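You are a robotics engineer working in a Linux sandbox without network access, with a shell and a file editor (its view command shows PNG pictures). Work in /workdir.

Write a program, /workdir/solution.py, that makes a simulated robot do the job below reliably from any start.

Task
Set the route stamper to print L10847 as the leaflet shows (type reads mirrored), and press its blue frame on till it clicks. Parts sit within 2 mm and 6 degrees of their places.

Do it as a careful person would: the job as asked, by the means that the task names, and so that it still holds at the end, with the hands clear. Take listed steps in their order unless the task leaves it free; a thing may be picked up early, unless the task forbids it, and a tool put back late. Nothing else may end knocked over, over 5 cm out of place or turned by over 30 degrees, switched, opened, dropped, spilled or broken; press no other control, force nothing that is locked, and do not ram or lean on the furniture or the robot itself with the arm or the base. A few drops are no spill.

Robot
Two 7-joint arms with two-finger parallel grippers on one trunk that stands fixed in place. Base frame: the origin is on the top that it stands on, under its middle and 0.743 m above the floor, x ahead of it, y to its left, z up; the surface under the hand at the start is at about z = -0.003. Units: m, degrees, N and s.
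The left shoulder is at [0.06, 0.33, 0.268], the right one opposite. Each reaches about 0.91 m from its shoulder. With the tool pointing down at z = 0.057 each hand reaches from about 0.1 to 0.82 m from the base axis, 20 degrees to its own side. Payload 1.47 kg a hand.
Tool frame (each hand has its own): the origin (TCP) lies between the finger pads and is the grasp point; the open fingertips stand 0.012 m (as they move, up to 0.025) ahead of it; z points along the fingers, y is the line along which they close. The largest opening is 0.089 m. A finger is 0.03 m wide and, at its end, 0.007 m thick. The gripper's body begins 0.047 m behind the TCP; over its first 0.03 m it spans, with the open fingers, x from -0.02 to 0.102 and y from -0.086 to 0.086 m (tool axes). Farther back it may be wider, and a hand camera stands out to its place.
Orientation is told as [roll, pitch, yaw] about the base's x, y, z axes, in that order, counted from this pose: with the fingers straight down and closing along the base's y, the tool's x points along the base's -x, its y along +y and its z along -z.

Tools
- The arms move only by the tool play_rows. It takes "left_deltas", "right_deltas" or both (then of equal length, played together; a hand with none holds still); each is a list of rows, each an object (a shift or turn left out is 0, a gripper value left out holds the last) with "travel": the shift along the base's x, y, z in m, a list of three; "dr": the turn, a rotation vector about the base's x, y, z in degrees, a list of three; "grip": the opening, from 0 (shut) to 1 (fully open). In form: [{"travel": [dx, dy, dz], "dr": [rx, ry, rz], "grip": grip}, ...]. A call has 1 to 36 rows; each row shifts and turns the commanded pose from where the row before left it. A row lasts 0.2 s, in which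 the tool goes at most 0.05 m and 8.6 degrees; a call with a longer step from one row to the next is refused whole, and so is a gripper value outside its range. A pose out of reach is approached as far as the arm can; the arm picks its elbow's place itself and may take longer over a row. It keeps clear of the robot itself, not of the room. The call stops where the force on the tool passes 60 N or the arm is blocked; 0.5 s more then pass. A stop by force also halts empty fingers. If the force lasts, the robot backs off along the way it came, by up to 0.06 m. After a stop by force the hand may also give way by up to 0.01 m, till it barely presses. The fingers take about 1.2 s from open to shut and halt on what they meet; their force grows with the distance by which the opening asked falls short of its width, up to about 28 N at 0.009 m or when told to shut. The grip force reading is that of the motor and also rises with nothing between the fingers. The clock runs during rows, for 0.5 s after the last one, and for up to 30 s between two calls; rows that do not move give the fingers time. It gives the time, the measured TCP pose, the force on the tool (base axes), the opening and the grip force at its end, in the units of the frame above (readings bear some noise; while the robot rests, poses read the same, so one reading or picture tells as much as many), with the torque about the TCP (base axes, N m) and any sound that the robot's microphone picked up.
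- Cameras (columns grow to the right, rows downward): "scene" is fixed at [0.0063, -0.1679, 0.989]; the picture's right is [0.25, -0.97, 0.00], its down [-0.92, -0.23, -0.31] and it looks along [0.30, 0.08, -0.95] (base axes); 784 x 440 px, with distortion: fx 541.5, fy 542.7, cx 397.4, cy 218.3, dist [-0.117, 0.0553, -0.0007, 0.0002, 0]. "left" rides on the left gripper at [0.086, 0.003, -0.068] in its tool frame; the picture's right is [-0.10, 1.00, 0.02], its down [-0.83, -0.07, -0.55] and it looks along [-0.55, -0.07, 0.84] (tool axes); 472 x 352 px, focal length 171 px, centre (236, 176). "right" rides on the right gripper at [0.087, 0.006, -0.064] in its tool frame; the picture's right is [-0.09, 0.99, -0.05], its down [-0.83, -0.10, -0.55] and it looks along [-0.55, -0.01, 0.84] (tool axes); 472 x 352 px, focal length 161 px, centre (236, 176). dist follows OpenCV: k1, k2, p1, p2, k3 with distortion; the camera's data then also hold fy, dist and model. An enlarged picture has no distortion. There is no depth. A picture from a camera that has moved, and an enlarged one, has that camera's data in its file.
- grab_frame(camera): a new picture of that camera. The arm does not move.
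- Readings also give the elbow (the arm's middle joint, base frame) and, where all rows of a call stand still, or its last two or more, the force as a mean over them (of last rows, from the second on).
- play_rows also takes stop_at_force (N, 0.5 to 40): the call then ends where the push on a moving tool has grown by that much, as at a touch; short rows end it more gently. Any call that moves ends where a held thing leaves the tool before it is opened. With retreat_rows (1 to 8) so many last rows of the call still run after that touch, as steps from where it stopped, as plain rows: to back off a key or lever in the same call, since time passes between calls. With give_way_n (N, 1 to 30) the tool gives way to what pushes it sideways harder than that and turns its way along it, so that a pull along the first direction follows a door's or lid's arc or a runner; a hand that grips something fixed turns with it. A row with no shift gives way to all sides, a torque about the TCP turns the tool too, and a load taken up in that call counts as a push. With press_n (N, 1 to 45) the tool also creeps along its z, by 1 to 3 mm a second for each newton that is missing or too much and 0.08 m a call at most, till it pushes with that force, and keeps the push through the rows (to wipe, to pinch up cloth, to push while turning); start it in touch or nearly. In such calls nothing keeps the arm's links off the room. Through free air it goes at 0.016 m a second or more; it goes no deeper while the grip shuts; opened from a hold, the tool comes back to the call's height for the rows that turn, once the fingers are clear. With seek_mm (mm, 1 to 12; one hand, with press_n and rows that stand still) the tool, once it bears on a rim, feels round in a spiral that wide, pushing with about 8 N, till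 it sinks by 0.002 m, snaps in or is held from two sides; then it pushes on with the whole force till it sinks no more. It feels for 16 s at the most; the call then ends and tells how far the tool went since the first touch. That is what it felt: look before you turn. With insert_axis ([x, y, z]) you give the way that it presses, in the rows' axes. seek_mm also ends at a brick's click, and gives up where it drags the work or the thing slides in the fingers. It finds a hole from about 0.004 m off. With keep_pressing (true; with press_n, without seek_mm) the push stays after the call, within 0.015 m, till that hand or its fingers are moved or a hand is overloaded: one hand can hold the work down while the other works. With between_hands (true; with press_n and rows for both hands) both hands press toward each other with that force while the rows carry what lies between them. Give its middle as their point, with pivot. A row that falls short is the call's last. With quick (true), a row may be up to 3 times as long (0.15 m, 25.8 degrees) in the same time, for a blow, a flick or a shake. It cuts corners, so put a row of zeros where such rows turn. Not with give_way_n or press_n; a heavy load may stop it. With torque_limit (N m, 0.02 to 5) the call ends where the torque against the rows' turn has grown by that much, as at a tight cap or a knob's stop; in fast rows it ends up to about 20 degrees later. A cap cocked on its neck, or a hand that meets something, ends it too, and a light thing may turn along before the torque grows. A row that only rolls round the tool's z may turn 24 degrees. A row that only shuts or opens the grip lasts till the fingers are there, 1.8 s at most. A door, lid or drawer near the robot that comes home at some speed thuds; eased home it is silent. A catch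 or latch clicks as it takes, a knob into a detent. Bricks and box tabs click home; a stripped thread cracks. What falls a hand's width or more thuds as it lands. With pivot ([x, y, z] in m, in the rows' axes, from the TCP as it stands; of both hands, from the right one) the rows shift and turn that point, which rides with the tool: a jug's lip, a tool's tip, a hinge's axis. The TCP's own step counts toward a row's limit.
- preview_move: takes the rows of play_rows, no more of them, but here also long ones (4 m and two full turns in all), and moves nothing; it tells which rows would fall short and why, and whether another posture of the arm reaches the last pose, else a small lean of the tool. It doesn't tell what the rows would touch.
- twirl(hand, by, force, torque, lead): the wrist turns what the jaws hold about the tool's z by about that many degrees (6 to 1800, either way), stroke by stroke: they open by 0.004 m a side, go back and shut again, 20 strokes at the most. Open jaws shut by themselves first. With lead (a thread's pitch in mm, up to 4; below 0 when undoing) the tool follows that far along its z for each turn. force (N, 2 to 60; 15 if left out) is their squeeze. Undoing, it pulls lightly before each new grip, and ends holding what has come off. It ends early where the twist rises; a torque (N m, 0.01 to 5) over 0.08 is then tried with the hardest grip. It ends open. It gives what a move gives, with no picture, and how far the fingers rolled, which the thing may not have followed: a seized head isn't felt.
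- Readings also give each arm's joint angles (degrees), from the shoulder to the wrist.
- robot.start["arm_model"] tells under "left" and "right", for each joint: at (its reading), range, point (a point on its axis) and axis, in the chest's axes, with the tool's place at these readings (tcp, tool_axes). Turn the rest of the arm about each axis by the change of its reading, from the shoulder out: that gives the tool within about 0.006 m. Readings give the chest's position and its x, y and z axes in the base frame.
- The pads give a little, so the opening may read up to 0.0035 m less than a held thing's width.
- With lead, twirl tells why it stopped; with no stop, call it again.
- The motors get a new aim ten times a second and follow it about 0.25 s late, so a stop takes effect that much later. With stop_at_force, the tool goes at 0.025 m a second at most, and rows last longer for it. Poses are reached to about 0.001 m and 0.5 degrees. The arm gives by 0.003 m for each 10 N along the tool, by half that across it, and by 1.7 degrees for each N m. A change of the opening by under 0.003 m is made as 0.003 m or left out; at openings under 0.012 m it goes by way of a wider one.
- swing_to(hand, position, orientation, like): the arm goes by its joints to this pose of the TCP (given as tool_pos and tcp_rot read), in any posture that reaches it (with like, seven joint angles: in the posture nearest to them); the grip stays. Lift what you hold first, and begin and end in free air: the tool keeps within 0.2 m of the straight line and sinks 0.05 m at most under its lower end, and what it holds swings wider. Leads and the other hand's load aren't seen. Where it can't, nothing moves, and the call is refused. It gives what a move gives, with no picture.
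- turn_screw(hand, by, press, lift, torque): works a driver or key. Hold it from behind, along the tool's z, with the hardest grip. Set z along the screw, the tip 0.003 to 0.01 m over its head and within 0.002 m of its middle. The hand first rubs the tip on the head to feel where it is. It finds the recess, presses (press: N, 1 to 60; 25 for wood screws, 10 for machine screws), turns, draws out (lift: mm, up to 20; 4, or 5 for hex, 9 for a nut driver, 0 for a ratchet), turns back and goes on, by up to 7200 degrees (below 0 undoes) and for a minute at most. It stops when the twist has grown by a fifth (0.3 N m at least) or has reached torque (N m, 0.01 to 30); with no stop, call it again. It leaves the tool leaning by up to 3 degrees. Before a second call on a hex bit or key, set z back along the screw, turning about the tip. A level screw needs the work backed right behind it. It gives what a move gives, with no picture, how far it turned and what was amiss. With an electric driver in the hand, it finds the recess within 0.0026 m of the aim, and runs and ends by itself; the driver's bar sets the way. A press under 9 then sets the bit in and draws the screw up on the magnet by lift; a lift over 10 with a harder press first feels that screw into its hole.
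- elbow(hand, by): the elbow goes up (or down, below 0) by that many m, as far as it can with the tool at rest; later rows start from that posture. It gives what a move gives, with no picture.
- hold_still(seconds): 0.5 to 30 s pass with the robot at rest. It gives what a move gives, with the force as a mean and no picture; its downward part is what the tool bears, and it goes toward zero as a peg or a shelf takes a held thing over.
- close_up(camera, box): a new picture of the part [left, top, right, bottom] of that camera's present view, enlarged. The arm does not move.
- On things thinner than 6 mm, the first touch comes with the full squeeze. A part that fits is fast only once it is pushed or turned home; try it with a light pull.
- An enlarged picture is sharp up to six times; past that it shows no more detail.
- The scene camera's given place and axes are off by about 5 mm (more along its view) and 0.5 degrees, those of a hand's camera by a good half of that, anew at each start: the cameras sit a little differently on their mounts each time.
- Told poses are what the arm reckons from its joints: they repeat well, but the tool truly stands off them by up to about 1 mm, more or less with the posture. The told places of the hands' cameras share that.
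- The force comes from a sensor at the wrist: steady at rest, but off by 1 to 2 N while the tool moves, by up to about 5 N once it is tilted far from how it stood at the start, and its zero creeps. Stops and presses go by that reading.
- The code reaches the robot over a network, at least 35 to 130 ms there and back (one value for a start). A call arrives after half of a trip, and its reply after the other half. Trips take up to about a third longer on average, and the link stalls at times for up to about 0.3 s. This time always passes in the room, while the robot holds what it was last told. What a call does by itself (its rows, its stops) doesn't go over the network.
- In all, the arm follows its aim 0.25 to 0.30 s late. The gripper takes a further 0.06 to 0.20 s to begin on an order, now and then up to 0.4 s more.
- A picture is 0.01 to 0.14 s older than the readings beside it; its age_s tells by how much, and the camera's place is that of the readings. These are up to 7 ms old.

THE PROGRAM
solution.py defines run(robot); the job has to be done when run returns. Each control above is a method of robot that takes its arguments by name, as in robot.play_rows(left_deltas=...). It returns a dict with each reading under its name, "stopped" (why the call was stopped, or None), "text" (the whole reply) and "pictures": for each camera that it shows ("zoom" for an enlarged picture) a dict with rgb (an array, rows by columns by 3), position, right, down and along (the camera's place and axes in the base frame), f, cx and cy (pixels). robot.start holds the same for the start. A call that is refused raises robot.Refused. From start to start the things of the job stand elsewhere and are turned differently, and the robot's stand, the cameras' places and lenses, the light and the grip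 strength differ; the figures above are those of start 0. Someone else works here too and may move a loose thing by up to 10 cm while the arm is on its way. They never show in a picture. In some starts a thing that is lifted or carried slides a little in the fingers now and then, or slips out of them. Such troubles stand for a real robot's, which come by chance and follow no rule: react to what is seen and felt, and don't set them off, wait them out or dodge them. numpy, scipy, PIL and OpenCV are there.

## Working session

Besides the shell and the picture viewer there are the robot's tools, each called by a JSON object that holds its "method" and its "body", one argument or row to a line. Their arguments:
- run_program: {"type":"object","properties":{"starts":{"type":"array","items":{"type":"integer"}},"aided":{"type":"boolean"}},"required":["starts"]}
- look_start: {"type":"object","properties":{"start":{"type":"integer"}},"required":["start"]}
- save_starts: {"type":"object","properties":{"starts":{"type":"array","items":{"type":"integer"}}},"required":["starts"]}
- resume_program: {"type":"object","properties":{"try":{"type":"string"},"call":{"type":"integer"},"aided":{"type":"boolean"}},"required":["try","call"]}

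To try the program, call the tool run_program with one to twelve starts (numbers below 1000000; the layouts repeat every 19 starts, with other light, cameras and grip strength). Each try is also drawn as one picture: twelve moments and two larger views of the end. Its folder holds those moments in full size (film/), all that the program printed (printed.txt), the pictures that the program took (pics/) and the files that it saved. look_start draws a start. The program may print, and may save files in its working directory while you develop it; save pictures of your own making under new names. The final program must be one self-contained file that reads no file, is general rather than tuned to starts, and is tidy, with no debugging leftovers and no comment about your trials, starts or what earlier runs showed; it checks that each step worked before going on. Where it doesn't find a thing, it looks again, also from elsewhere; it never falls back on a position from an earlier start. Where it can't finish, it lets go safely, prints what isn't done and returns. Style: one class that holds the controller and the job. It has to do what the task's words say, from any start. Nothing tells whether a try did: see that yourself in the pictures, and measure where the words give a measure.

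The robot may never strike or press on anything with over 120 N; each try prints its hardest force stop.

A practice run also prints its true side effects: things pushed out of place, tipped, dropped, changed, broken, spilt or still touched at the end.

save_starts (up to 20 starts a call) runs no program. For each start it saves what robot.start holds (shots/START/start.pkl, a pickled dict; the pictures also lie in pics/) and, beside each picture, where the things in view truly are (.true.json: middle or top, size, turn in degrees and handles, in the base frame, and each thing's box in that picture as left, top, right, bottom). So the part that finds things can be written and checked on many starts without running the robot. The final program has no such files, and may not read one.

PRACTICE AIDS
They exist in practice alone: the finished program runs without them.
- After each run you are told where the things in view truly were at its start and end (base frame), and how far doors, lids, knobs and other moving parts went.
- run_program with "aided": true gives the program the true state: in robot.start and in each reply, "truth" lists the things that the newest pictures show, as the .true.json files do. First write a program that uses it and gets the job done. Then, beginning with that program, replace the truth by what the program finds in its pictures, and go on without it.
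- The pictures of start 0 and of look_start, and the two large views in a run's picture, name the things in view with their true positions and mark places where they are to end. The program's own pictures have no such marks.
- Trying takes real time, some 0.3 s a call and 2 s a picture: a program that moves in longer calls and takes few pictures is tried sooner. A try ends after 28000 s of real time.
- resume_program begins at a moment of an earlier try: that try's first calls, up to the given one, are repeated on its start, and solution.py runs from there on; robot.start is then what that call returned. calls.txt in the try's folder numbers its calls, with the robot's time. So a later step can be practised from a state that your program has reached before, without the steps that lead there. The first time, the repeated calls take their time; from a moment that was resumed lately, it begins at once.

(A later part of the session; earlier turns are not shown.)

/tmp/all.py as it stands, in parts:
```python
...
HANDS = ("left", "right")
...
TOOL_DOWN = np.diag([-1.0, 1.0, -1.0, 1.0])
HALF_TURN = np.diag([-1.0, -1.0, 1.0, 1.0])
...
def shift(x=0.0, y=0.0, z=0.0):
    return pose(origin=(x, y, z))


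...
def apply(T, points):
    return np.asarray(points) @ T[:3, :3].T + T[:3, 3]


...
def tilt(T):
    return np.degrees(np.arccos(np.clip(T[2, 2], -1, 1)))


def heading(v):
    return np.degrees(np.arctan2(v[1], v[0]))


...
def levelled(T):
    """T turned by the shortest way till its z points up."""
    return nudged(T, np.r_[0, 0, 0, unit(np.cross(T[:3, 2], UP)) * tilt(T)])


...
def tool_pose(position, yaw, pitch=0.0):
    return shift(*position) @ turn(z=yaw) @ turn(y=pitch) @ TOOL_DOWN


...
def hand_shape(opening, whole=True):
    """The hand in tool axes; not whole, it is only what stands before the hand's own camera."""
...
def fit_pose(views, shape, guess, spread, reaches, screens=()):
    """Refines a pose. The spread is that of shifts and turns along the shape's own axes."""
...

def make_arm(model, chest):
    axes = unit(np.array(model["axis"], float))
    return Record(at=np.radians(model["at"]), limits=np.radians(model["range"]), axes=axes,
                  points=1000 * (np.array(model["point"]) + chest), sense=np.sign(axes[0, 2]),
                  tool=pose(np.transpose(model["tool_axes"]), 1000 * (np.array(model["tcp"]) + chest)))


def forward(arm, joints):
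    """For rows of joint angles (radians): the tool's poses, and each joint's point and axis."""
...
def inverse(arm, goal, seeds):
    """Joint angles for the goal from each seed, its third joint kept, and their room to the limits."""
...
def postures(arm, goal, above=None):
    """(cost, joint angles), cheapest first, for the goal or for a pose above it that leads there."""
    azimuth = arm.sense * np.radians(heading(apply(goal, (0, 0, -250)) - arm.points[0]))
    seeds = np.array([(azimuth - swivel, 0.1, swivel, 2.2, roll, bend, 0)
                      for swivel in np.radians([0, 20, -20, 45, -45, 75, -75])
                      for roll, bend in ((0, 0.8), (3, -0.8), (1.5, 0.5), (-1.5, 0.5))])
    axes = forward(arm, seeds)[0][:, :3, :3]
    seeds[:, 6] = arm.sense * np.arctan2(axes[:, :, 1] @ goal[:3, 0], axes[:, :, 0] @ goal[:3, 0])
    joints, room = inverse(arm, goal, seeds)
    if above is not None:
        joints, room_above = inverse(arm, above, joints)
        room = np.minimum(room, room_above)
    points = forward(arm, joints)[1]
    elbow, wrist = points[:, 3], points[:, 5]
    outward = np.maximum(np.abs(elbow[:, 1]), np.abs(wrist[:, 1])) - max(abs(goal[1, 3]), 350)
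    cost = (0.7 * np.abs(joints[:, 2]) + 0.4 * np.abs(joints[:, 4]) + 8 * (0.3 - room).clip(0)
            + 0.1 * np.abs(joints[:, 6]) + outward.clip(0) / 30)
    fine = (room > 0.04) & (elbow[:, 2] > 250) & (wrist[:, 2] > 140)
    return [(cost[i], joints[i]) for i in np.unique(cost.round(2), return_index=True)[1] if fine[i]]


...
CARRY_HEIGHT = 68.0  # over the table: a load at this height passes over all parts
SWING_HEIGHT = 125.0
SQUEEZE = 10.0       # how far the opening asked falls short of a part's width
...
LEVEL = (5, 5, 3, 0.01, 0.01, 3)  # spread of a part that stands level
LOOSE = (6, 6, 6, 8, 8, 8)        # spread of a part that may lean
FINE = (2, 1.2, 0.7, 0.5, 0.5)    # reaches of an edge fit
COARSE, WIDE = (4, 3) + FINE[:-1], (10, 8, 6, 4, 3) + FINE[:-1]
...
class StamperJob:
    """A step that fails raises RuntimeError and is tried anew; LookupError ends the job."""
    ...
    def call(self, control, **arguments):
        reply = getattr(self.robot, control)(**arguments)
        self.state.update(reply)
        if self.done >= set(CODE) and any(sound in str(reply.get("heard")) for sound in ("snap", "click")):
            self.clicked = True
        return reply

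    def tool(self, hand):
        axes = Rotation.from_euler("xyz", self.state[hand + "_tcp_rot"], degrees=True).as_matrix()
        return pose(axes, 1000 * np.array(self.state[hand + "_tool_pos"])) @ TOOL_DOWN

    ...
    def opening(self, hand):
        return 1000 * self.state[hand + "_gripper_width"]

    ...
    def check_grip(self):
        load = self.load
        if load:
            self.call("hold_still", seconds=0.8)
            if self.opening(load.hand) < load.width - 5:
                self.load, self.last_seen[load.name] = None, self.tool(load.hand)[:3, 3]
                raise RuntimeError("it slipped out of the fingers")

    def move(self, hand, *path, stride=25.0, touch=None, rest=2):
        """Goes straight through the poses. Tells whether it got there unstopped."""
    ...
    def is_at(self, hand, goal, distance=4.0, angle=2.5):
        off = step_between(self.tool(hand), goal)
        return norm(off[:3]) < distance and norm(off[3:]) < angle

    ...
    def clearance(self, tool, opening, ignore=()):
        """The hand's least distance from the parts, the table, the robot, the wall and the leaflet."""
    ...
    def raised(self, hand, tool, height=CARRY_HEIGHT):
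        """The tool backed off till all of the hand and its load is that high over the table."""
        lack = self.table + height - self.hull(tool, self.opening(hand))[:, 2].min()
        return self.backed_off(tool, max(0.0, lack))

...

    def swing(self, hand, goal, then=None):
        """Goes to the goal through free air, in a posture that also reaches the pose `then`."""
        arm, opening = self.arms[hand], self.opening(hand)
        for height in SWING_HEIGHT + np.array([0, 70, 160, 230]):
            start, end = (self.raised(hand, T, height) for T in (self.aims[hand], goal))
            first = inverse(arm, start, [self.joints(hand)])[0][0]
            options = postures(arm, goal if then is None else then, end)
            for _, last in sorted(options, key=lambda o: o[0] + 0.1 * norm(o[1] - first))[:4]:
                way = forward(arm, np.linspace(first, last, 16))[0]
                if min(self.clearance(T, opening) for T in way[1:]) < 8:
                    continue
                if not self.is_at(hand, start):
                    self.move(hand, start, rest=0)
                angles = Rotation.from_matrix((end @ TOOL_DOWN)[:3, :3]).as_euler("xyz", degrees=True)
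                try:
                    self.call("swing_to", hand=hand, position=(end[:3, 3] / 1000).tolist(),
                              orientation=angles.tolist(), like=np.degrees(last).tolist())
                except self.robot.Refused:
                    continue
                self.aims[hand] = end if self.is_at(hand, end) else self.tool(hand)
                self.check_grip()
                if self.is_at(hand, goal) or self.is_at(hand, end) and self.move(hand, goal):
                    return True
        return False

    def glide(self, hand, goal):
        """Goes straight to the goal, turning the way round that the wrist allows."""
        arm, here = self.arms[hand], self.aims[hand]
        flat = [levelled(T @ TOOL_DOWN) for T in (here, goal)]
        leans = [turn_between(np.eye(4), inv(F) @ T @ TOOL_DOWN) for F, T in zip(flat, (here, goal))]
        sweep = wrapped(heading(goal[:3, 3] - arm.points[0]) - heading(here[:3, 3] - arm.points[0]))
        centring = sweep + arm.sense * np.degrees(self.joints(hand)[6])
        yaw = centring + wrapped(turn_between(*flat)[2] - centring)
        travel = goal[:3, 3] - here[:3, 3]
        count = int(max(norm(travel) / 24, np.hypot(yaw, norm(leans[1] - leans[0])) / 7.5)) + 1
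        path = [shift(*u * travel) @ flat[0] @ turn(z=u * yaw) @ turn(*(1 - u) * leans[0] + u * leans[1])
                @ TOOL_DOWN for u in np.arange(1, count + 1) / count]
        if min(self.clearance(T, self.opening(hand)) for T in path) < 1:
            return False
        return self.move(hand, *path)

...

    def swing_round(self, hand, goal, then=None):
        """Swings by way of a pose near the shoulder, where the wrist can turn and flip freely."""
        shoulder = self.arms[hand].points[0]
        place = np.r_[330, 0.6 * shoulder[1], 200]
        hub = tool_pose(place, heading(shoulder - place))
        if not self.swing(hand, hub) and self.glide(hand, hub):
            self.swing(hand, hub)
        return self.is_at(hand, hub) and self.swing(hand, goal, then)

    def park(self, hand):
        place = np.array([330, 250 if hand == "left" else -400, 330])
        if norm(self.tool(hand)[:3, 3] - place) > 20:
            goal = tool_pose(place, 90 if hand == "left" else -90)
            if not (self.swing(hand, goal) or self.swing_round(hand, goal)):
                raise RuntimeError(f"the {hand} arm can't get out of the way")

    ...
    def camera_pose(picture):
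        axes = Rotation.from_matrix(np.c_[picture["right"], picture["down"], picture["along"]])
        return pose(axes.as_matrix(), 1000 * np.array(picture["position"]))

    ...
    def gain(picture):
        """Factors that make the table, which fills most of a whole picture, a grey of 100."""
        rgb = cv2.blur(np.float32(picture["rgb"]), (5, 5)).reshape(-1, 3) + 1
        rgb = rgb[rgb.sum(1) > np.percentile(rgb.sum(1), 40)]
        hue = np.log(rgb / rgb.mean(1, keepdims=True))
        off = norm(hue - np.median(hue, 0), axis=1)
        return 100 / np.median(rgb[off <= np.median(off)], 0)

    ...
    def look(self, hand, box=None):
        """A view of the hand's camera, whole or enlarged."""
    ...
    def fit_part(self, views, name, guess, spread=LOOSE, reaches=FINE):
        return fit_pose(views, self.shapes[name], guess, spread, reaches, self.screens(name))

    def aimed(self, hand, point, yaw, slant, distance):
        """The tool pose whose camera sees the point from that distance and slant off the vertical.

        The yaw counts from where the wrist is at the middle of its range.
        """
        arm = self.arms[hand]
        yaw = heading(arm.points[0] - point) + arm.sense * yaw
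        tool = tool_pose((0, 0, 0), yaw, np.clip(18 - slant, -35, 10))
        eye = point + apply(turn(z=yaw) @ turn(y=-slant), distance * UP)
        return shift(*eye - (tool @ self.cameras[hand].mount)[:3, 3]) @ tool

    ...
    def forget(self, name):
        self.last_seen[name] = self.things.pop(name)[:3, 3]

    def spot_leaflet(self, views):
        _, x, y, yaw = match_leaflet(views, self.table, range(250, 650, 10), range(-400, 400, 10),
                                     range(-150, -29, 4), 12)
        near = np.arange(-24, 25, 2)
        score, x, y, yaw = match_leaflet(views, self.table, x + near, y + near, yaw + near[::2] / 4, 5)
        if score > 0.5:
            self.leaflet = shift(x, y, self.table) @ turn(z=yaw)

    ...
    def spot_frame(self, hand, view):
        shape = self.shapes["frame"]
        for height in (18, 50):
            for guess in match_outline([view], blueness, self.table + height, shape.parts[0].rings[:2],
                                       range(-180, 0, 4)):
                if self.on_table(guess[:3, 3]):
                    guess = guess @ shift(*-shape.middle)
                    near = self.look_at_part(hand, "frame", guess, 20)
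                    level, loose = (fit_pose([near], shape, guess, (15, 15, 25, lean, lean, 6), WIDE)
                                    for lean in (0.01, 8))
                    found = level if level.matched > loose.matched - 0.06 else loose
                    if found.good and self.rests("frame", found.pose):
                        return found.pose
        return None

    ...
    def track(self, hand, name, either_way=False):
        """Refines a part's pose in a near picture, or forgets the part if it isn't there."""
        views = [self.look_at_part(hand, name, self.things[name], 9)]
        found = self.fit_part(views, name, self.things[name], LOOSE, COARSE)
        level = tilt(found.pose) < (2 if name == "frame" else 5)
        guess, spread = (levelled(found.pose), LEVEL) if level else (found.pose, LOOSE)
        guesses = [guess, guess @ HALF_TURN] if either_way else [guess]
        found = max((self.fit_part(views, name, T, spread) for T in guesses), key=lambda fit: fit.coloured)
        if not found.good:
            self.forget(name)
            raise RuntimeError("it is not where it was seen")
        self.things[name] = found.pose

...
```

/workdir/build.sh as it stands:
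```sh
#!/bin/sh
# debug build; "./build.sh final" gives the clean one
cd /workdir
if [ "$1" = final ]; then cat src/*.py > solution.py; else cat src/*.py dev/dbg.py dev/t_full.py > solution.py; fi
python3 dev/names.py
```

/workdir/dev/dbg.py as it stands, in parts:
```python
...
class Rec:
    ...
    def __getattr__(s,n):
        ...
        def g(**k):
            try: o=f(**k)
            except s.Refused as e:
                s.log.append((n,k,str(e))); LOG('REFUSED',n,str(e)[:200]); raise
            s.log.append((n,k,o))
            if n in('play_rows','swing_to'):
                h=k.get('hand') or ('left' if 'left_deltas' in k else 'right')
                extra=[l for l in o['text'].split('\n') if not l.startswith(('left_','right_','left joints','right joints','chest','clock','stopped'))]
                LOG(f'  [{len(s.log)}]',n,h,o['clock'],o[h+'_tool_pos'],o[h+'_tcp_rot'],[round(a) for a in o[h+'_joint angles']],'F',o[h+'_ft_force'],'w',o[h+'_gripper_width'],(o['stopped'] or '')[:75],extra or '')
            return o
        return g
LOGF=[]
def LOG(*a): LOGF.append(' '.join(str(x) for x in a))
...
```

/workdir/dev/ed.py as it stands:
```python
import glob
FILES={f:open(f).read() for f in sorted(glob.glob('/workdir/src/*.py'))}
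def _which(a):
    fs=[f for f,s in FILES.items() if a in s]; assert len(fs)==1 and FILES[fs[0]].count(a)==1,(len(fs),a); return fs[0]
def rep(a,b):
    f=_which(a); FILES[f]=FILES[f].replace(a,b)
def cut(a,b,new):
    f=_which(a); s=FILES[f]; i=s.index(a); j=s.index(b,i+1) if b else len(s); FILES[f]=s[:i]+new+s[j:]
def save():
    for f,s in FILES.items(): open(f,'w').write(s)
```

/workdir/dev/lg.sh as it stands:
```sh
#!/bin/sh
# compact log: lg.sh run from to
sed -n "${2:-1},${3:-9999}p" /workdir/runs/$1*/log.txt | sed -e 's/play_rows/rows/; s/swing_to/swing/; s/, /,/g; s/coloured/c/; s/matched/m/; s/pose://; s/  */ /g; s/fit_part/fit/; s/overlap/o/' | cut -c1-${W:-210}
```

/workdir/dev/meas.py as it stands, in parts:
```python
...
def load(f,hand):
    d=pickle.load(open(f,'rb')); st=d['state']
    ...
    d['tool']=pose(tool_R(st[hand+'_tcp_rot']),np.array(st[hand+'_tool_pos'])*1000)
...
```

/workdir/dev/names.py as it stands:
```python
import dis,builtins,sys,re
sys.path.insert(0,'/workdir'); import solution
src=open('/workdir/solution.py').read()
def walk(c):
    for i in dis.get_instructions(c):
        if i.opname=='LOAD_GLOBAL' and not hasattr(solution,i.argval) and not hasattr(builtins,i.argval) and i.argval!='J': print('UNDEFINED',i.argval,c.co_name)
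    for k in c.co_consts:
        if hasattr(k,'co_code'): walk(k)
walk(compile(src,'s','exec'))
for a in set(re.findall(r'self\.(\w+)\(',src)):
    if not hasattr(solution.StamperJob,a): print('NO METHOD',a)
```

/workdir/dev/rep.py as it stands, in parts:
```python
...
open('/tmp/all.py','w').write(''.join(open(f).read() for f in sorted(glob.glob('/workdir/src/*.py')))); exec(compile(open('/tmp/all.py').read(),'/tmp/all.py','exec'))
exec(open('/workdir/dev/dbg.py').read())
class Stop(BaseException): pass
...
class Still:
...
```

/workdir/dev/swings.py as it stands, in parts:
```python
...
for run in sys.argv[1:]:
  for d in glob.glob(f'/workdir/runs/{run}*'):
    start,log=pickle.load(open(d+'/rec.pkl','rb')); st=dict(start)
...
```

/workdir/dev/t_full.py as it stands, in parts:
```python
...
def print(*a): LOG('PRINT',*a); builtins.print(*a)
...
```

```bash
cd /workdir
cat > /tmp/e.py <<'E'
exec(open('/workdir/dev/ed.py').read())
rep('''def make_arm(model, chest):''','''# Near its own shoulder an arm needs its wrist flipped. It flips between these two postures.
FLIP = np.radians([(55, -17, 0, 145, 0, 52, -80), (55, -17, 0, 145, -160, -52, 80)])


def flipped(joints):
    return joints[..., 5] < 0


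def make_arm(model, chest):''')
rep('''+ 0.1 * np.abs(joints[:, 6]) + outward.clip(0) / 30)''','''+ 0.1 * np.abs(joints[:, 6]) + outward.clip(0) / 30 + 6 * flipped(joints))''')
rep('''(wrist[:, 2] > 140)
''','''(wrist[:, 2] > 140)
    fine &= ~flipped(joints) | (joints[:, 4] < -1.6)
''')
rep("((0, 0.8), (3, -0.8), (1.5, 0.5), (-1.5, 0.5))","((0, 0.8), (-2.8, -0.8), (1.5, 0.5), (-1.5, 0.5))")
rep("SWING_HEIGHT = 125.0","SWING_HEIGHTS = (125.0, 195.0, 285.0, 355.0)")
cut("    def swing(self, hand, goal","    def glide(self",'''    def swing_to(self, hand, height, end, joints):
        """Rises to that height and goes by the joints to the end pose, if that way is free."""
        arm, start = self.arms[hand], self.raised(hand, self.aims[hand], height)
        first = inverse(arm, start, [self.joints(hand)])[0][0]
        way = forward(arm, np.linspace(first, joints, 16))[0]
        if any(self.clearance(T, self.opening(hand)) < 8 for T in way[1:]):
            return False
        if not self.is_at(hand, start):
            self.move(hand, start, rest=0)
        angles = Rotation.from_matrix((end @ TOOL_DOWN)[:3, :3]).as_euler("xyz", degrees=True)
        try:
            self.call("swing_to", hand=hand, position=(end[:3, 3] / 1000).tolist(),
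                      orientation=angles.tolist(), like=np.degrees(joints).tolist())
        except self.robot.Refused:
            return False
        self.aims[hand] = end if self.is_at(hand, end) else self.tool(hand)
        self.check_grip()
        return self.is_at(hand, end)

    def flip_wrist(self, hand):
        way = FLIP[::-1] if flipped(self.joints(hand)) else FLIP
        for end, joints in zip(forward(self.arms[hand], way)[0], way):
            if not any(self.swing_to(hand, height, end, joints) for height in SWING_HEIGHTS):
                break

    def swing(self, hand, goal, then=None):
        """Goes to the goal through free air, in a posture that also reaches the pose `then`."""
        for height in SWING_HEIGHTS:
            end = self.raised(hand, goal, height)
            options = postures(self.arms[hand], goal if then is None else then, end)
            if options and flipped(options[0][1]) != flipped(self.joints(hand)):
                self.flip_wrist(hand)
            now = self.joints(hand)
            options.sort(key=lambda option: option[0] + 0.1 * norm(option[1] - now))
            for joints in [joints for _, joints in options if flipped(joints) == flipped(now)][:3]:
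                if self.swing_to(hand, height, end, joints) and (self.is_at(hand, goal) or self.move(hand, goal)):
                    return True
        return False

''')
cut("    def swing_round(self","    def park(self",'''    def swing_round(self, hand, goal, then=None):
        """Swings by way of a pose in which the wrist is at the middle of its range."""
        shoulder = self.arms[hand].points[0]
        between = np.r_[330, shoulder[1] / 2, 320]
        return (bool(postures(self.arms[hand], goal))
                and self.swing(hand, tool_pose(between, heading(shoulder - between)))
                and self.swing(hand, goal, then))

''')
rep('''                    level, loose = (fit_pose([near], shape, guess, (15, 15, 25, lean, lean, 6), WIDE)
                                    for lean in (0.01, 8))
                    found = level if level.matched > loose.matched - 0.06 else loose
''','''                    found = self.fit_resting([near], "frame", guess, (15, 15, 25, 8, 8, 6), WIDE)
''')
rep('''    def aimed(self, hand''','''    def fit_resting(self, views, name, guess, spread=LOOSE, reaches=COARSE):
        """Fits a part that is taken to stand level, unless it clearly leans."""
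        leaning = self.fit_part(views, name, self.fit_part(views, name, guess, spread, reaches).pose)
        if tilt(leaning.pose) > 12:
            return leaning
        level = self.fit_part(views, name, levelled(leaning.pose), LEVEL)
        slight = tilt(leaning.pose) < (1 if name == "frame" else 5)
        return level if slight or level.matched > leaning.matched - 0.06 else leaning

    def aimed(self, hand''')
cut('''        found = self.fit_part(views, name, self.things[name], LOOSE, COARSE)
        level =''',"        if not found.good:\n            self.forget(name)",'''        found = self.fit_resting(views, name, self.things[name])
        if either_way:
            turned = self.fit_resting(views, name, found.pose @ HALF_TURN, reaches=FINE)
            found = turned if turned.coloured > found.coloured else found
''')
save()
E
python3 /tmp/e.py && python3 - <<'E'
s=open('/workdir/dev/dbg.py').read()
s=s.replace("""            s.log.append((n,k,o))
""","""            s.log.append((n,k,o))
            for t in o.get('truth') or []:
                if 'middle' not in t: continue
                p=1000*np.array(t['middle']); q=TRUE.setdefault(t['name'],p)
                if norm(p-q)>3:
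                    TRUE[t['name']]=p
                    if abs(p[2]-q[2])<12 and p[2]<60: LOG('TRUTH moved',t['name'],q.round(),p.round())
""").replace("LOGF=[]","LOGF=[]; TRUE={}")
open('/workdir/dev/dbg.py','w').write(s)
import pickle
st,log=pickle.load(open('/workdir/runs/014_start3/rec.pkl','rb')); print(str(log[30][2]['truth'])[:700])
E
./build.sh; cat > /tmp/a.py <<'E'
exec(open('dev/rep.py').read())
j=StamperJob(Still(2))
for h in HANDS:
    for T in forward(j.arms[h],np.linspace(*FLIP,5))[0]: print(h,T[:3,3].round(),round(180-tilt(T)),round(heading(-T[:3,0])),round(j.clearance(T,50)),apply(T,hand_shape(50).wire).max(0).round())
E
python3 /tmp/a.py
```

```text
[{'name': 'route stamper body', 'centre': [0.325, -0.055, 0.019], 'size': [0.169, 0.051, 0.044], 'yaw': -95.0, 'tilt': 0, 'foot_top_z': [-0.003, 0.041]}, {'name': 'figure four type block', 'centre': [0.215, 0.224, 0.02], 'size': [0.019, 0.033, 0.03], 'yaw': 148.0, 'tilt': 0, 'foot_top_z': [0.005, 0.035]}, {'name': 'figure zero type block', 'centre': [0.226, 0.084, 0.02], 'size': [0.019, 0.033, 0.03], 'yaw': 16.0, 'tilt': 0, 'foot_top_z': [0.005, 0.035]}, {'name': 'figure seven type block', 'centre': [0.299, 0.241, 0.02], 'size': [0.019, 0.033, 0.03], 'yaw': 83.0, 'tilt': 0, 'foot_top_z': [0.005, 0.035]}, {'name': 'figure one type block', 'centre': [0.317, 0.174, 0.02], 'size': [0.019, 0.033,
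left [265.  37. 167.] 0 45 115 [346. 118. 447.]
left [347. -35. 233.] 35 55 90 [388. 112. 498.]
left [ 277. -110.  272.] 52 41 55 [314. 132. 491.]
left [150. -66. 228.] 43 27 -8 [230. 184. 478.]
left [116. 107. 178.] 16 37 5 [252. 234. 461.]
right [265. -36. 167.] 0 -45 115 [346.  61. 447.]
right [347.  36. 233.] 35 -55 90 [388. 130. 498.]
right [276. 110. 272.] 52 -41 55 [314. 164. 491.]
right [150.  66. 228.] 43 -27 -8 [229. 107. 478.]
right [ 115. -106.  179.] 16 -37 4 [252. -29. 461.]
```

```bash
cd /workdir && sed -i "s/'middle' not in t/'centre' not in t/; s/t\['middle'\]/t['centre']/" dev/dbg.py && cat > /tmp/a.py <<'E'
exec(open('dev/rep.py').read())
j=StamperJob(Still(2)); L=[]
for n in range(19):
    s=Still(n); jj=j; t=s.true['route stamper leaflet']
    j.robot=s; j.state=dict(s.start)
    for h in HANDS:
        p=s.start['pictures'][h]; m=inv(j.tool(h))@j.camera_pose(p); j.cameras[h]=Record(told=m,mount=m,gain=j.gain(p),picture=p,matched=0,looks=0)
    j.spot_leaflet([j.look(h) for h in HANDS]); L.append(j.leaflet)
pickle.dump(L,open('dev/leaflets.pkl','wb'))
print([tuple(T[:2,3].round().astype(int).tolist()) for T in L])
j.load=Record(name='frame',pose=inv(shift(z=24)@TOOL_DOWN),hand='right')
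for az in (30,35,40,45):
  for j2,j4 in ((-17,145),(-22,150)):
    F=np.radians([(az,j2,0,j4,0,52,-80),(az,j2,0,j4,-160,-52,80)])
    out=[]
    for h in HANDS:
        W=forward(j.arms[h],np.linspace(*F,9))[0]; c=[]
        for j.leaflet in L: c.append([j.clearance(T,50) for T in W])
        out.append(np.min(c,0).round())
    print(az,j2,*out)
E
python3 /tmp/a.py
```

```text
[(484, -160), (414, -170), (398, -126), (468, 8), (488, -62), (490, -56), (356, 152), (418, -224), (476, 122), (460, -34), (516, -46), (492, -48), (456, -126), (470, 116), (458, -184), (396, -110), (458, 10), (478, -150), (404, -38)]
30 -17 [-14. -27. -23. -12.  -2.  17.  40.  56.  51.] [ 12.  -6. -12.  -6.   3.  20.  42.  66.  83.]
30 -22 [ -9. -25. -20.  -9.   7.  26.  49.  61.  56.] [21.  2. -4.  1. 12. 29. 52. 71. 67.]
35 -17 [ -3. -18. -15.  -5.  10.  30.  52.  69.  59.] [18.  0. -4.  0. 12. 31. 53. 75. 80.]
35 -22 [  1. -14. -11.   3.  18.  38.  60.  59.  63.] [26.  8.  4.  9. 21. 40. 62. 59. 67.]
40 -17 [ 9. -5. -2.  6. 22. 44. 65. 50. 59.] [26.  8.  4.  9. 23. 43. 65. 50. 59.]
40 -22 [12. -1.  4. 13. 30. 51. 58. 32. 56.] [33. 15. 12. 17. 31. 52. 58. 32. 55.]
45 -17 [22. 10.  8. 18. 36. 59. 49. 21. 40.] [34. 16. 12. 19. 35. 57. 50. 21. 40.]
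45 -22 [24. 12. 15. 25. 43. 66. 29.  5. 41.] [41. 24. 20. 27. 43. 64. 29.  4. 40.]
```

```bash
cd /workdir && sed -i 's/FLIP = np.radians(.*/FLIP = np.radians([(50, -20, 0, 148, 0, 52, -80), (35, -20, 0, 148, -160, -52, 80)])/' src/c_arm.py && ./build.sh && cat > dev/judge.py <<'E'
# judge.py RUN... : compact verdict from the last truth in rec.pkl (aided runs)
import sys,glob,pickle,numpy as np
N={'letter l':'L','figure one':'1','figure zero':'0','figure eight':'8','figure four':'4','figure seven':'7'}
for run in sys.argv[1:]:
  for d in sorted(glob.glob(f'/workdir/runs/{run}*')):
    st,log=pickle.load(open(d+'/rec.pkl','rb')); first={};last={}
    for o in [st]+[l[2] for l in log]:
        if isinstance(o,dict):
            for t in o.get('truth') or []: first.setdefault(t['name'],t); last[t['name']]=t
    L=open(d+'/log.txt').read().split('\n')
    el=[o for _,_,o in log if isinstance(o,dict) and 'left_elbow' in o]
    print(d[14:],len(log),'calls; refused',sum('REFUSED' in l for l in L),'stops',sum('stopped in' in l for l in L),'elbow y',max(o['left_elbow'][1] for o in el),min(o['right_elbow'][1] for o in el),
      'maxF',round(max(np.linalg.norm(o[h+'_ft_force']) for o in el for h in('left','right')),1))
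    for i,l in enumerate(L):
        if 'TRUTH' in l or 'PRINT S' in l or 'Trace' in l: print('   ',i+1,l[:130])
        elif "['" in l and 'snap' not in l: print('   ',i+1,l[l.index("['"):][:150])
E
```

```text
(no output)
```

{"method": "run_program", "body": {
  "starts": [2,0,5],
  "aided": true
}}

```text
start 2: the program ran to its end; ended at 458 s after 356 calls; force stops 0; side effects: none; picture: runs/017_start2/film.png
truly, at the start (base frame, m): route stamper body middle [0.229, -0.151, 0.014], turned -92.0 degrees; figure four type block middle [0.241, 0.161, 0.015], turned 180.0 degrees; figure zero type block middle [0.183, 0.102, 0.015], turned -40.0 degrees; figure seven type block middle [0.338, 0.168, 0.015], turned -1.0 degrees; figure one type block middle [0.262, 0.18, 0.015], turned -8.0 degrees; letter l type block middle [0.318, -0.001, 0.015], turned 117.0 degrees; figure eight type block middle [0.365, 0.014, 0.015], turned -51.0 degrees; blue locking frame middle [0.203, -0.382, 0.012], turned -101.0 degrees; route stamper leaflet middle [0.498, -0.146, 0.125], turned -96.0 degrees; figure three type block middle [0.355, 0.081, 0.015], turned -99.0 degrees; type board middle [0.286, 0.092, -0.004], turned -99.0 degrees; figure six type block middle [0.277, 0.033, 0.015], turned -102.0 degrees; letter h type block middle [0.218, 0.102, 0.015], turned -99.0 degrees; frame rest middle [0.203, -0.382, 0.0], turned -101.0 degrees; small orange t-shirt middle [0.428, -0.563, 0.019], its own corners (two of the hem, then the upper outer ends) [[0.514, -0.549, -0.006], [0.45, -0.508, -0.006], [0.379, -0.486, -0.007], [0.49, -0.641, -0.007]], the middle of its top edge [0.335, -0.56, -0.002], 21% lying open
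truly, at the end (base frame, m): route stamper body middle [0.229, -0.153, 0.014], turned -92.0 degrees; figure four type block middle [0.23, -0.12, 0.03], turned -92.0 degrees; figure zero type block middle [0.228, -0.163, 0.03], turned -92.0 degrees; figure seven type block middle [0.231, -0.099, 0.03], turned -92.0 degrees; figure one type block middle [0.227, -0.186, 0.03], turned 88.0 degrees; letter l type block middle [0.227, -0.207, 0.03], turned -92.0 degrees; figure eight type block middle [0.229, -0.142, 0.03], turned -93.0 degrees; blue locking frame middle [0.203, -0.382, 0.012], turned -101.0 degrees; frame rest middle [0.203, -0.382, 0.0], turned -101.0 degrees; small orange t-shirt middle [0.428, -0.563, 0.019], its own corners (two of the hem, then the upper outer ends) [[0.514, -0.549, -0.006], [0.45, -0.508, -0.006], [0.379, -0.486, -0.007], [0.49, -0.641, -0.007]], the middle of its top edge [0.335, -0.56, -0.002], 21% lying open; route stamper leaflet middle [0.498, -0.146, 0.125], turned -96.0 degrees; figure six type block middle [0.277, 0.033, 0.015], turned -102.0 degrees
Setback with the frame: the arm does not get there.
Setback with the frame: the arm does not get there.
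Setback with the frame: the fingers met something.
Setback with the frame: the fingers met something.
Setback with the frame: the arm does not get there.
Setback with the frame: the arm does not get there.
Setback with the frame: the fingers met something.
Setback with the frame: the fingers met something.
Setback with the frame: the arm does not get there.
Setback with the frame: the arm does not get there.
Stopped: the frame could not be set. Not set: the frame.

start 0: the program ran to its end; ended at 376 s after 315 calls; force stops 0; side effects: none; picture: runs/017_start0/film.png
truly, at the start (base frame, m): route stamper body middle [0.331, -0.159, 0.02], turned -179.0 degrees; figure four type block middle [0.362, 0.092, 0.021], turned 63.0 degrees; figure zero type block middle [0.228, 0.002, 0.018], turned 60.0 degrees; figure seven type block middle [0.309, 0.004, 0.021], turned 6.0 degrees; figure one type block middle [0.36, 0.14, 0.021], turned -101.0 degrees; letter l type block middle [0.243, 0.154, 0.013], turned -9.0 degrees; figure eight type block middle [0.43, -0.038, 0.021], turned 3.0 degrees; blue locking frame middle [0.251, -0.406, 0.015], turned 19.0 degrees; figure three type block middle [0.432, 0.051, 0.021], turned -100.0 degrees; type board middle [0.362, 0.063, 0.001], turned -100.0 degrees; figure six type block middle [0.351, 0.005, 0.021], turned -103.0 degrees; letter h type block middle [0.292, 0.076, 0.021], turned -100.0 degrees; route stamper leaflet middle [0.58, -0.166, 0.13], turned -94.0 degrees; frame rest middle [0.247, -0.396, 0.005], turned -92.0 degrees
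truly, at the end (base frame, m): route stamper body middle [0.335, -0.158, 0.02], turned -179.0 degrees; figure four type block middle [0.37, -0.157, 0.037], turned -179.0 degrees; figure zero type block middle [0.324, -0.159, 0.037], turned 1.0 degrees; figure seven type block middle [0.393, -0.156, 0.037], turned -178.0 degrees; figure one type block middle [0.301, -0.159, 0.037], turned 2.0 degrees; letter l type block middle [0.278, -0.159, 0.037], turned -179.0 degrees; figure eight type block middle [0.347, -0.158, 0.037], turned -179.0 degrees; blue locking frame middle [0.335, -0.158, 0.041], turned 1.0 degrees; figure six type block middle [0.351, 0.005, 0.021], turned -103.0 degrees; route stamper leaflet middle [0.58, -0.166, 0.13], turned -94.0 degrees; figure three type block middle [0.432, 0.051, 0.021], turned -100.0 degrees; type board middle [0.362, 0.063, 0.001], turned -100.0 degrees; letter h type block middle [0.292, 0.076, 0.021], turned -100.0 degrees; frame rest middle [0.247, -0.396, 0.005], turned -92.0 degrees
Setback with block 0: the arm does not get there.
Setback with block 0: the arm does not get there.
Setback with block 0: the arm does not get there.
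Setback with block 0: the arm does not get there.
Setback with block 0: the arm does not get there.
Setback with the frame: the body can't be measured.
The stamper is set to print L10847 and its frame has clicked on.

start 5: the program ran to its end; ended at 48 s after 59 calls; force stops 0; side effects: none; picture: runs/017_start5/film.png
truly, at the start (base frame, m): route stamper body middle [0.288, -0.064, 0.014], turned -80.0 degrees; figure four type block middle [0.261, 0.236, 0.015], turned 163.0 degrees; figure zero type block middle [0.214, 0.104, 0.015], turned -110.0 degrees; figure seven type block middle [0.385, 0.082, 0.007], turned -69.0 degrees; figure one type block middle [0.346, 0.252, 0.015], turned -111.0 degrees; letter l type block middle [0.407, 0.285, 0.012], turned -139.0 degrees; figure eight type block middle [0.23, 0.053, 0.001], turned 54.0 degrees; blue locking frame middle [0.338, -0.284, 0.011], turned -112.0 degrees; route stamper leaflet middle [0.592, -0.051, 0.124], turned -82.0 degrees; figure three type block middle [0.387, 0.185, 0.015], turned -81.0 degrees; frame rest middle [0.344, -0.268, -0.001], turned -99.0 degrees; figure six type block middle [0.319, 0.122, 0.015], turned -84.0 degrees; type board middle [0.311, 0.173, -0.004], turned -81.0 degrees; letter h type block middle [0.236, 0.161, 0.015], turned -81.0 degrees
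truly, at the end (base frame, m): route stamper body middle [0.288, -0.064, 0.014], turned -80.0 degrees; figure four type block middle [0.261, 0.236, 0.015], turned 163.0 degrees; figure zero type block middle [0.214, 0.104, 0.015], turned -110.0 degrees; figure seven type block middle [0.385, 0.082, 0.007], turned -69.0 degrees; figure one type block middle [0.346, 0.252, 0.015], turned -111.0 degrees; letter l type block middle [0.407, 0.285, 0.012], turned -139.0 degrees; figure eight type block middle [0.23, 0.053, 0.001], turned 54.0 degrees; blue locking frame middle [0.338, -0.284, 0.011], turned -112.0 degrees; figure six type block middle [0.319, 0.122, 0.015], turned -84.0 degrees; figure three type block middle [0.387, 0.185, 0.015], turned -81.0 degrees; letter h type block middle [0.236, 0.161, 0.015], turned -81.0 degrees; type board middle [0.311, 0.173, -0.004], turned -81.0 degrees; frame rest middle [0.344, -0.268, -0.001], turned -99.0 degrees; route stamper leaflet middle [0.592, -0.051, 0.124], turned -82.0 degrees
Setback with block L: the arm does not get there.
Setback with block L: the arm does not get there.
Setback with block L: the arm does not get there.
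Setback with block L: the arm does not get there.
Setback with block L: the arm does not get there.
Setback with block L: the arm does not get there.
Setback with block L: the arm does not get there.
Setback with block L: the arm does not get there.
Setback with block L: the arm does not get there.
Setback with block L: the arm does not get there.
Stopped: block L could not be set. Not set: block L, block 1, block 0, block 8, block 4, block 7, the frame.
```

```bash
cd /workdir && python3 dev/judge.py 017 | head -70
```

```text
017_start0 315 calls; refused 0 stops 4 elbow y 0.371 -0.3892 maxF 35.3
    60 TRUTH moved letter l type block [ 275. -161.   62.] [ 275. -161.   56.]
    103 TRUTH moved figure one type block [ 298. -160.   62.] [ 298. -160.   55.]
    117 PRINT Setback with block 0: the arm does not get there.
    120 PRINT Setback with block 0: the arm does not get there.
    123 PRINT Setback with block 0: the arm does not get there.
    126 PRINT Setback with block 0: the arm does not get there.
    129 PRINT Setback with block 0: the arm does not get there.
    159 TRUTH moved figure zero type block [ 321. -160.   61.] [ 321. -160.   55.]
    205 TRUTH moved figure eight type block [ 342. -159.   62.] [ 344. -160.   55.]
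    248 TRUTH moved figure four type block [ 366. -159.   62.] [ 367. -159.   55.]
    291 TRUTH moved figure seven type block [ 390. -158.   62.] [ 389. -159.   55.]
    403 PRINT Setback with the frame: the body can't be measured.
    409 TRUTH moved blue locking frame [ 418. -430.   15.] [ 419. -430.    5.]
    452 TRUTH moved route stamper body [ 331. -159.   20.] [ 335. -156.   20.]
    453 TRUTH moved figure four type block [ 367. -159.   39.] [ 369. -155.   37.]
    454 TRUTH moved figure zero type block [ 321. -160.   38.] [ 323. -157.   37.]
    455 TRUTH moved figure seven type block [ 389. -158.   38.] [ 392. -154.   37.]
    456 TRUTH moved figure one type block [ 298. -160.   39.] [ 301. -157.   37.]
    457 TRUTH moved letter l type block [ 275. -161.   39.] [ 278. -157.   37.]
    458 TRUTH moved figure eight type block [ 344. -160.   39.] [ 347. -156.   37.]
    459 TRUTH moved blue locking frame [ 332. -159.   43.] [ 335. -155.   42.]
    463 TRUTH moved route stamper body [ 335. -156.   20.] [ 341. -152.   20.]
    464 TRUTH moved figure four type block [ 369. -155.   37.] [ 375. -151.   37.]
    465 TRUTH moved figure zero type block [ 323. -157.   37.] [ 329. -153.   37.]
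    466 TRUTH moved figure seven type block [ 392. -154.   37.] [ 398. -150.   37.]
    467 TRUTH moved figure one type block [ 301. -157.   37.] [ 307. -153.   37.]
    468 TRUTH moved letter l type block [ 278. -157.   37.] [ 284. -154.   37.]
    469 TRUTH moved figure eight type block [ 347. -156.   37.] [ 353. -152.   37.]
    470 TRUTH moved blue locking frame [ 335. -155.   42.] [ 341. -152.   41.]
    472 TRUTH moved route stamper body [ 341. -152.   20.] [ 336. -158.   20.]
    473 TRUTH moved figure four type block [ 375. -151.   37.] [ 370. -156.   37.]
    474 TRUTH moved figure zero type block [ 329. -153.   37.] [ 324. -158.   37.]
    475 TRUTH moved figure seven type block [ 398. -150.   37.] [ 393. -156.   37.]
    476 TRUTH moved figure one type block [ 307. -153.   37.] [ 301. -158.   37.]
    477 TRUTH moved letter l type block [ 284. -154.   37.] [ 278. -159.   37.]
    478 TRUTH moved figure eight type block [ 353. -152.   37.] [ 347. -158.   37.]
    479 TRUTH moved blue locking frame [ 341. -152.   41.] [ 336. -158.   41.]
017_start2 356 calls; refused 14 stops 0 elbow y 0.417 -0.3412 maxF 1.5
    60 TRUTH moved letter l type block [ 227. -205.   52.] [ 227. -206.   47.]
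    103 TRUTH moved figure one type block [ 227. -184.   53.] [ 227. -184.   47.]
    146 TRUTH moved figure zero type block [ 228. -162.   53.] [ 228. -163.   47.]
    194 TRUTH moved figure eight type block [ 229. -140.   53.] [ 229. -141.   47.]
    239 TRUTH moved figure four type block [ 230. -118.   53.] [ 230. -120.   47.]
    283 TRUTH moved figure seven type block [230. -98.  53.] [231. -98.  47.]
    344 PRINT Setback with the frame: the arm does not get there.
    353 PRINT Setback with the frame: the arm does not get there.
    366 PRINT Setback with the frame: the fingers met something.
    390 PRINT Setback with the frame: the fingers met something.
    419 PRINT Setback with the frame: the arm does not get there.
    432 PRINT Setback with the frame: the arm does not get there.
    446 PRINT Setback with the frame: the fingers met something.
    468 PRINT Setback with the frame: the fingers met something.
    497 PRINT Setback with the frame: the arm does not get there.
    512 PRINT Setback with the frame: the arm does not get there.
    513 PRINT Stopped: the frame could not be set. Not set: the frame.
017_start5 59 calls; refused 0 stops 0 elbow y 0.3839 -0.2941 maxF 0.5
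    30 PRINT Setback with block L: the arm does not get there.
    33 PRINT Setback with block L: the arm does not get there.
    36 PRINT Setback with block L: the arm does not get there.
    39 PRINT Setback with block L: the arm does not get there.
    42 PRINT Setback with block L: the arm does not get there.
    45 PRINT Setback with block L: the arm does not get there.
    48 PRINT Setback with block L: the arm does not get there.
    51 PRINT Setback with block L: the arm does not get there.
    54 PRINT Setback with block L: the arm does not get there.
    57 PRINT Setback with block L: the arm does not get there.
    58 PRINT Stopped: block L could not be set. Not set: block L, block 1, block 0, block 8, block 4, block 7, the frame.
```

```bash
cd /workdir && W=190 dev/lg.sh 017_start5 19 33; echo; W=190 dev/lg.sh 017_start0 114 116;  W=190 dev/lg.sh 017_start0 130 133; echo; W=190 dev/lg.sh 017_start0 345 403 | grep -v "glide\|load" | head -32; echo; W=190 dev/lg.sh 017_start0 436 490 | grep -v TRUTH
```

```text
 fit [[-1.93,-0.36,8.82,-0.1,-0.1,0.13],0.82,0.82]
read_block -> {(213.4,103.9,-4.8) yaw -109.9 tilt 1.8 c:0.79 m:0.81 name:0 o:0.94}
read_block -> {(319.7,122.3,-0.1) yaw -84.3 tilt 0.4 c:0.87 m:0.86 name:6 o:0.88}
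read_block -> {(385.8,82.8,-7.7) yaw -68.5 tilt 0.1 c:0.94 m:0.76 name:7 o:0.79}
read_block -> {(387.7,185.2,0.4) yaw -81.1 tilt 0.4 c:0.83 m:0.89 name:3 o:0.79}
read_block -> {(236.0,162.0,-0.6) yaw 98.8 tilt 0.3 c:0.86 m:0.81 name:H o:0.86}
read_block -> {(262.0,236.7,-0.8) yaw 163.2 tilt 0.1 c:0.96 m:0.86 name:4 o:0.86}
read_block -> {(347.9,253.1,-2.2) yaw 68.0 tilt 2.0 c:0.95 m:0.75 name:1 o:0.77}
read_block -> {(408.7,281.3,-2.0) yaw -139.1 tilt 17.5 c:0.87 m:0.88 name:L o:0.76}
plan L -> {hold:(0.0,0.0,40.5) yaw 180.0 tilt 180.0 width:24.47 cost:0.79 hand:left name:L}
 [50] swing left 34.1 [0.3299,0.1648,0.3202] [0.1,-0.1,148.7] [5,-34,20,131,11,82,-12] F [-0.2,-0.1,0.4] w 0.0888 
PRINT Setback with block L: the arm does not get there.
plan L -> {hold:(-5.2,0.0,40.5) yaw 180.0 tilt 180.0 width:24.47 cost:0.79 hand:left name:L}
 [51] swing left 35.6 [0.3298,0.1648,0.32] [0.1,-0.1,148.6] [5,-34,20,131,11,82,-12] F [-0.1,-0.2,0.3] w 0.0888 
PRINT Setback with block L: the arm does not get there.

plan 0 -> {hold:(5.0,0.0,40.7) yaw 0.0 tilt 180.0 width:24.87 cost:0.61 hand:left name:0}
 [99] rows left 91.8 [0.3034,-0.1603,0.1499] [0.2,0.2,-178.3] [52,19,13,106,-5,55,69] F [0.0,0.5,-0.4] w 0.0323 
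 [100] swing left 94.2 [0.33,0.1652,0.3204] [-0.2,0.0,148.5] [5,-34,19,131,11,82,-11] F [0.0,0.2,0.0] w 0.0323 
plan 0 -> {hold:(-7.5,0.0,40.7) yaw -0.0 tilt 180.0 width:24.87 cost:2.01 hand:left name:0}
 [105] swing left 102.8 [0.2008,0.0277,0.1548] [-15.9,-6.0,60.0] [31,-36,44,158,14,41,-60] F [-0.1,-0.3,-0.3] w 0.0323 
 [106] rows left 104.5 [0.2138,0.02,0.099] [-15.8,-5.9,60.1] [22,-24,53,160,8,27,-54] F [0.2,-0.1,-0.1] w 0.0323 
read_block -> {(231.1,0.9,5.3) yaw -120.0 tilt 16.6 c:0.97 m:0.93 name:0 o:0.93}

 [223] rows right 230.5 [0.2703,-0.3898,0.0859] [6.0,-2.4,-161.1] [8,-44,-25,176,-32,49,-8] F [0.2,-0.4,0.1] w 0.0888 
fit frame -> {(251.1,-405.4,11.5) yaw -161.0 tilt 6.1 c:0.77 m:0.77}
fit frame -> {(251.1,-405.4,11.5) yaw -161.0 tilt 6.1 c:0.77 m:0.77}
fit frame -> {(250.9,-405.4,13.2) yaw -161.4 tilt 0.0 c:0.47 m:0.47}
plan frame -> {hold:(-22.0,0.0,23.9) yaw 180.0 tilt 180.0 width:51.94 cost:3.34 hand:right name:frame}
is_seated frame -> False
 [226] rows right 233.1 [0.2704,-0.3897,0.086] [6.0,-2.3,-161.1] [8,-44,-25,176,-32,49,-8] F [0.3,-0.4,0.0] w 0.0629 
 [227] rows right 234.3 [0.2708,-0.3898,0.0927] [5.4,-2.8,-161.1] [9,-45,-25,175,-31,51,-8] F [0.2,-0.5,-0.2] w 0.0629 
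 [228] rows right 238.3 [0.272,-0.3956,0.0343] [5.4,-2.8,-161.1] [6,-26,-29,177,-38,30,-6] F [0.2,-0.5,0.0] w 0.0629 
fit frame -> {(251.3,-405.7,10.6) yaw -161.0 tilt 6.2 c:0.90 m:0.90}
fit frame -> {(251.3,-405.7,10.6) yaw -161.0 tilt 6.2 c:0.90 m:0.90}
fit frame -> {(252.9,-405.5,10.8) yaw -161.8 tilt 0.0 c:0.47 m:0.47}
 [230] rows right 240.5 [0.272,-0.3956,0.0345] [5.4,-2.8,-161.1] [6,-26,-29,177,-38,30,-6] F [0.3,-0.5,0.3] w 0.0528 
 [231] rows right 242.1 [0.27,-0.3897,0.0986] [5.5,-2.8,-161.0] [9,-47,-25,175,-31,54,-8] F [0.4,-0.5,-0.6] w 0.0528 
 [232] rows right 245.9 [0.3521,-0.0881,0.0936] [0.0,-0.3,-178.3] [39,-4,1,146,0,38,38] F [0.4,-0.5,-0.7] w 0.0528 
 [234] rows right 248.3 [0.3558,-0.2317,0.0937] [0.0,-0.3,-178.3] [30,-17,-13,159,-6,38,21] F [0.2,-0.4,-0.7] w 0.0528 
fit frame -> {(334.2,-232.4,68.9) yaw -178.2 tilt 0.2 c:0.92 m:0.92}
fit body -> {(333.3,-160.8,35.6) yaw -178.2 tilt 0.0 c:0.43 m:0.56}
forget body -> None
view_seat -> False
 [237] rows right 249.7 [0.3549,-0.2318,0.1503] [0.0,-0.3,-178.3] [29,-26,-11,155,-6,51,22] F [0.2,-0.4,-0.7] w 0.0528 
 [238] swing right 253.0 [0.33,-0.3996,0.3299] [-0.2,0.0,-90.3] [-14,-39,0,134,0,85,-104] F [0.3,-0.6,-0.6] w 0.0528 
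 [240] rows left 259.0 [0.3499,-0.1608,0.2682] [0.1,8.0,8.9] [19,30,51,81,-15,82,-102] F [0.1,0.0,0.1] w 0.0323 
spot_body left -> (332.6,-159.9,41.4) yaw -178.5 tilt 0.0
 [244] swing left 261.9 [0.3302,0.25,0.3296] [-0.1,0.1,90.3] [-15,-42,21,133,14,87,-89] F [0.0,0.2,0.1] w 0.0323 
 [246] rows right 267.7 [0.3525,-0.0874,0.0965] [-0.2,-0.2,-178.5] [-38,-18,78,145,27,42,18] F [0.5,-0.6,-0.6] w 0.0528 
 [248] rows right 270.0 [0.3556,-0.2312,0.0973] [-0.2,-0.2,-178.5] [-31,-27,52,157,31,44,-6] F [0.4,-0.3,-0.6] w 0.0528 
fit frame -> {(333.9,-231.8,72.3) yaw -178.3 tilt 0.2 c:0.91 m:0.91}
fit body -> {(333.0,-160.2,35.5) yaw -178.5 tilt 0.0 c:0.26 m:0.47}
forget body -> None
view_seat -> False
 [251] rows right 271.5 [0.3556,-0.2312,0.1512] [-0.2,-0.2,-178.5] [-28,-35,45,153,29,57,-7] F [0.2,-0.6,-0.8] w 0.0528 

fit body -> {(332.7,-159.9,35.3) yaw -178.8 tilt 0.0 c:0.57 m:0.45}
view_seat -> True
 [298] rows right 341.9 [0.3324,-0.1597,0.0816] [0.0,0.6,-178.7] [16,-14,18,158,7,34,26] F [0.2,-0.7,-0.4] w 0.0528 
 [299] rows right 344.6 [0.3324,-0.1594,0.064] [0.0,0.4,-178.7] [15,-10,18,159,6,30,27] F [0.4,-0.4,0.7] w 0.0528 stopped in row 11 (right hand): the force on the tool changed by as much as 
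 [301] rows right 347.8 [0.3324,-0.1594,0.064] [0.0,0.4,-178.7] [15,-10,18,159,6,30,27] F [0.2,-0.4,0.2] w 0.0601 
 [302] rows right 348.8 [0.332,-0.1598,0.0897] [0.0,0.5,-178.7] [16,-15,17,158,7,36,26] F [0.4,-0.4,-0.1] w 0.0601 
fit frame -> {(332.4,-159.7,38.7) yaw -178.7 tilt 0.5 c:0.72 m:0.72}
fit frame -> {(332.4,-159.7,38.7) yaw -178.7 tilt 0.5 c:0.73 m:0.73}
fit frame -> {(332.5,-159.6,38.6) yaw -178.7 tilt 0.0 c:0.64 m:0.64}
 SEAT frame [0.28,-0.23,3.26] [-0.0,-0.0,0.11]
is_seated frame -> True
 [304] rows right 350.9 [0.3321,-0.1598,0.0895] [0.0,0.5,-178.7] [16,-15,17,158,7,36,26] F [0.3,-0.3,-0.3] w 0.034 
 [305] rows right 352.1 [0.3326,-0.1598,0.085] [0.1,0.0,-178.7] [16,-14,18,158,7,36,26] F [0.4,-0.4,-0.3] w 0.034 
 [306] rows right 355.6 [0.3333,-0.1589,0.0713] [0.1,-0.1,-178.7] [15,-11,18,158,6,33,26] F [0.1,-0.9,1.0] w 0.034 stopped in row 15 (right hand): the force on the tool changed by as much as
 [307] rows right 357.1 [0.3317,-0.1604,0.0852] [0.1,0.0,-178.7] [16,-14,18,158,7,36,26] F [0.4,-0.3,-0.2] w 0.034 
 [308] rows right 358.3 [0.3317,-0.1604,0.0851] [0.1,0.0,-178.7] [16,-14,18,158,7,36,26] F [0.4,-0.5,-0.2] w 0.034 
 [309] rows right 362.4 [0.3351,-0.1582,0.0713] [0.0,-0.1,-178.6] [15,-11,18,158,6,33,26] F [0.2,-0.7,0.9] w 0.0332 stopped in row 18 (right hand): the force on the tool changed by as much a
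 [310] rows right 363.8 [0.3329,-0.1595,0.0847] [-0.1,0.0,-178.6] [16,-14,17,158,7,36,25] F [0.5,-0.4,-0.4] w 0.0332 
 [311] rows right 365.0 [0.3328,-0.1595,0.0846] [-0.1,0.0,-178.6] [16,-14,17,158,7,36,25] F [0.5,-0.4,-0.4] w 0.0332 
 [312] rows right 371.2 [0.3382,-0.1563,0.0699] [-0.3,0.5,-178.5] [15,-10,18,158,6,31,26] F [-2.4,-3.0,35.1] w 0.034 ['heard: snap']
 [313] rows right 372.9 [0.3325,-0.1597,0.0702] [-0.4,0.1,-178.8] [15,-11,18,159,7,32,26] F [-0.1,0.4,1.9] w 0.0328 stopped in row 3 (right hand): the held thing left the tool; the commanded
 [314] rows right 373.9 [0.3318,-0.1602,0.0922] [-0.5,0.2,-178.8] [16,-16,17,158,8,37,25] F [0.5,-0.5,-0.4] w 0.0328 
try_part frame -> True
PRINT The stamper is set to print L10847 and its frame has clicked on.
 [315] rows right 375.9 [0.3328,-0.1606,0.185] [-0.5,0.2,-178.8] [16,-28,14,150,8,57,24] F [0.3,-0.6,-0.4] w 0.0328 
scale 171.8146755372128 table 0.7427088386802652
```

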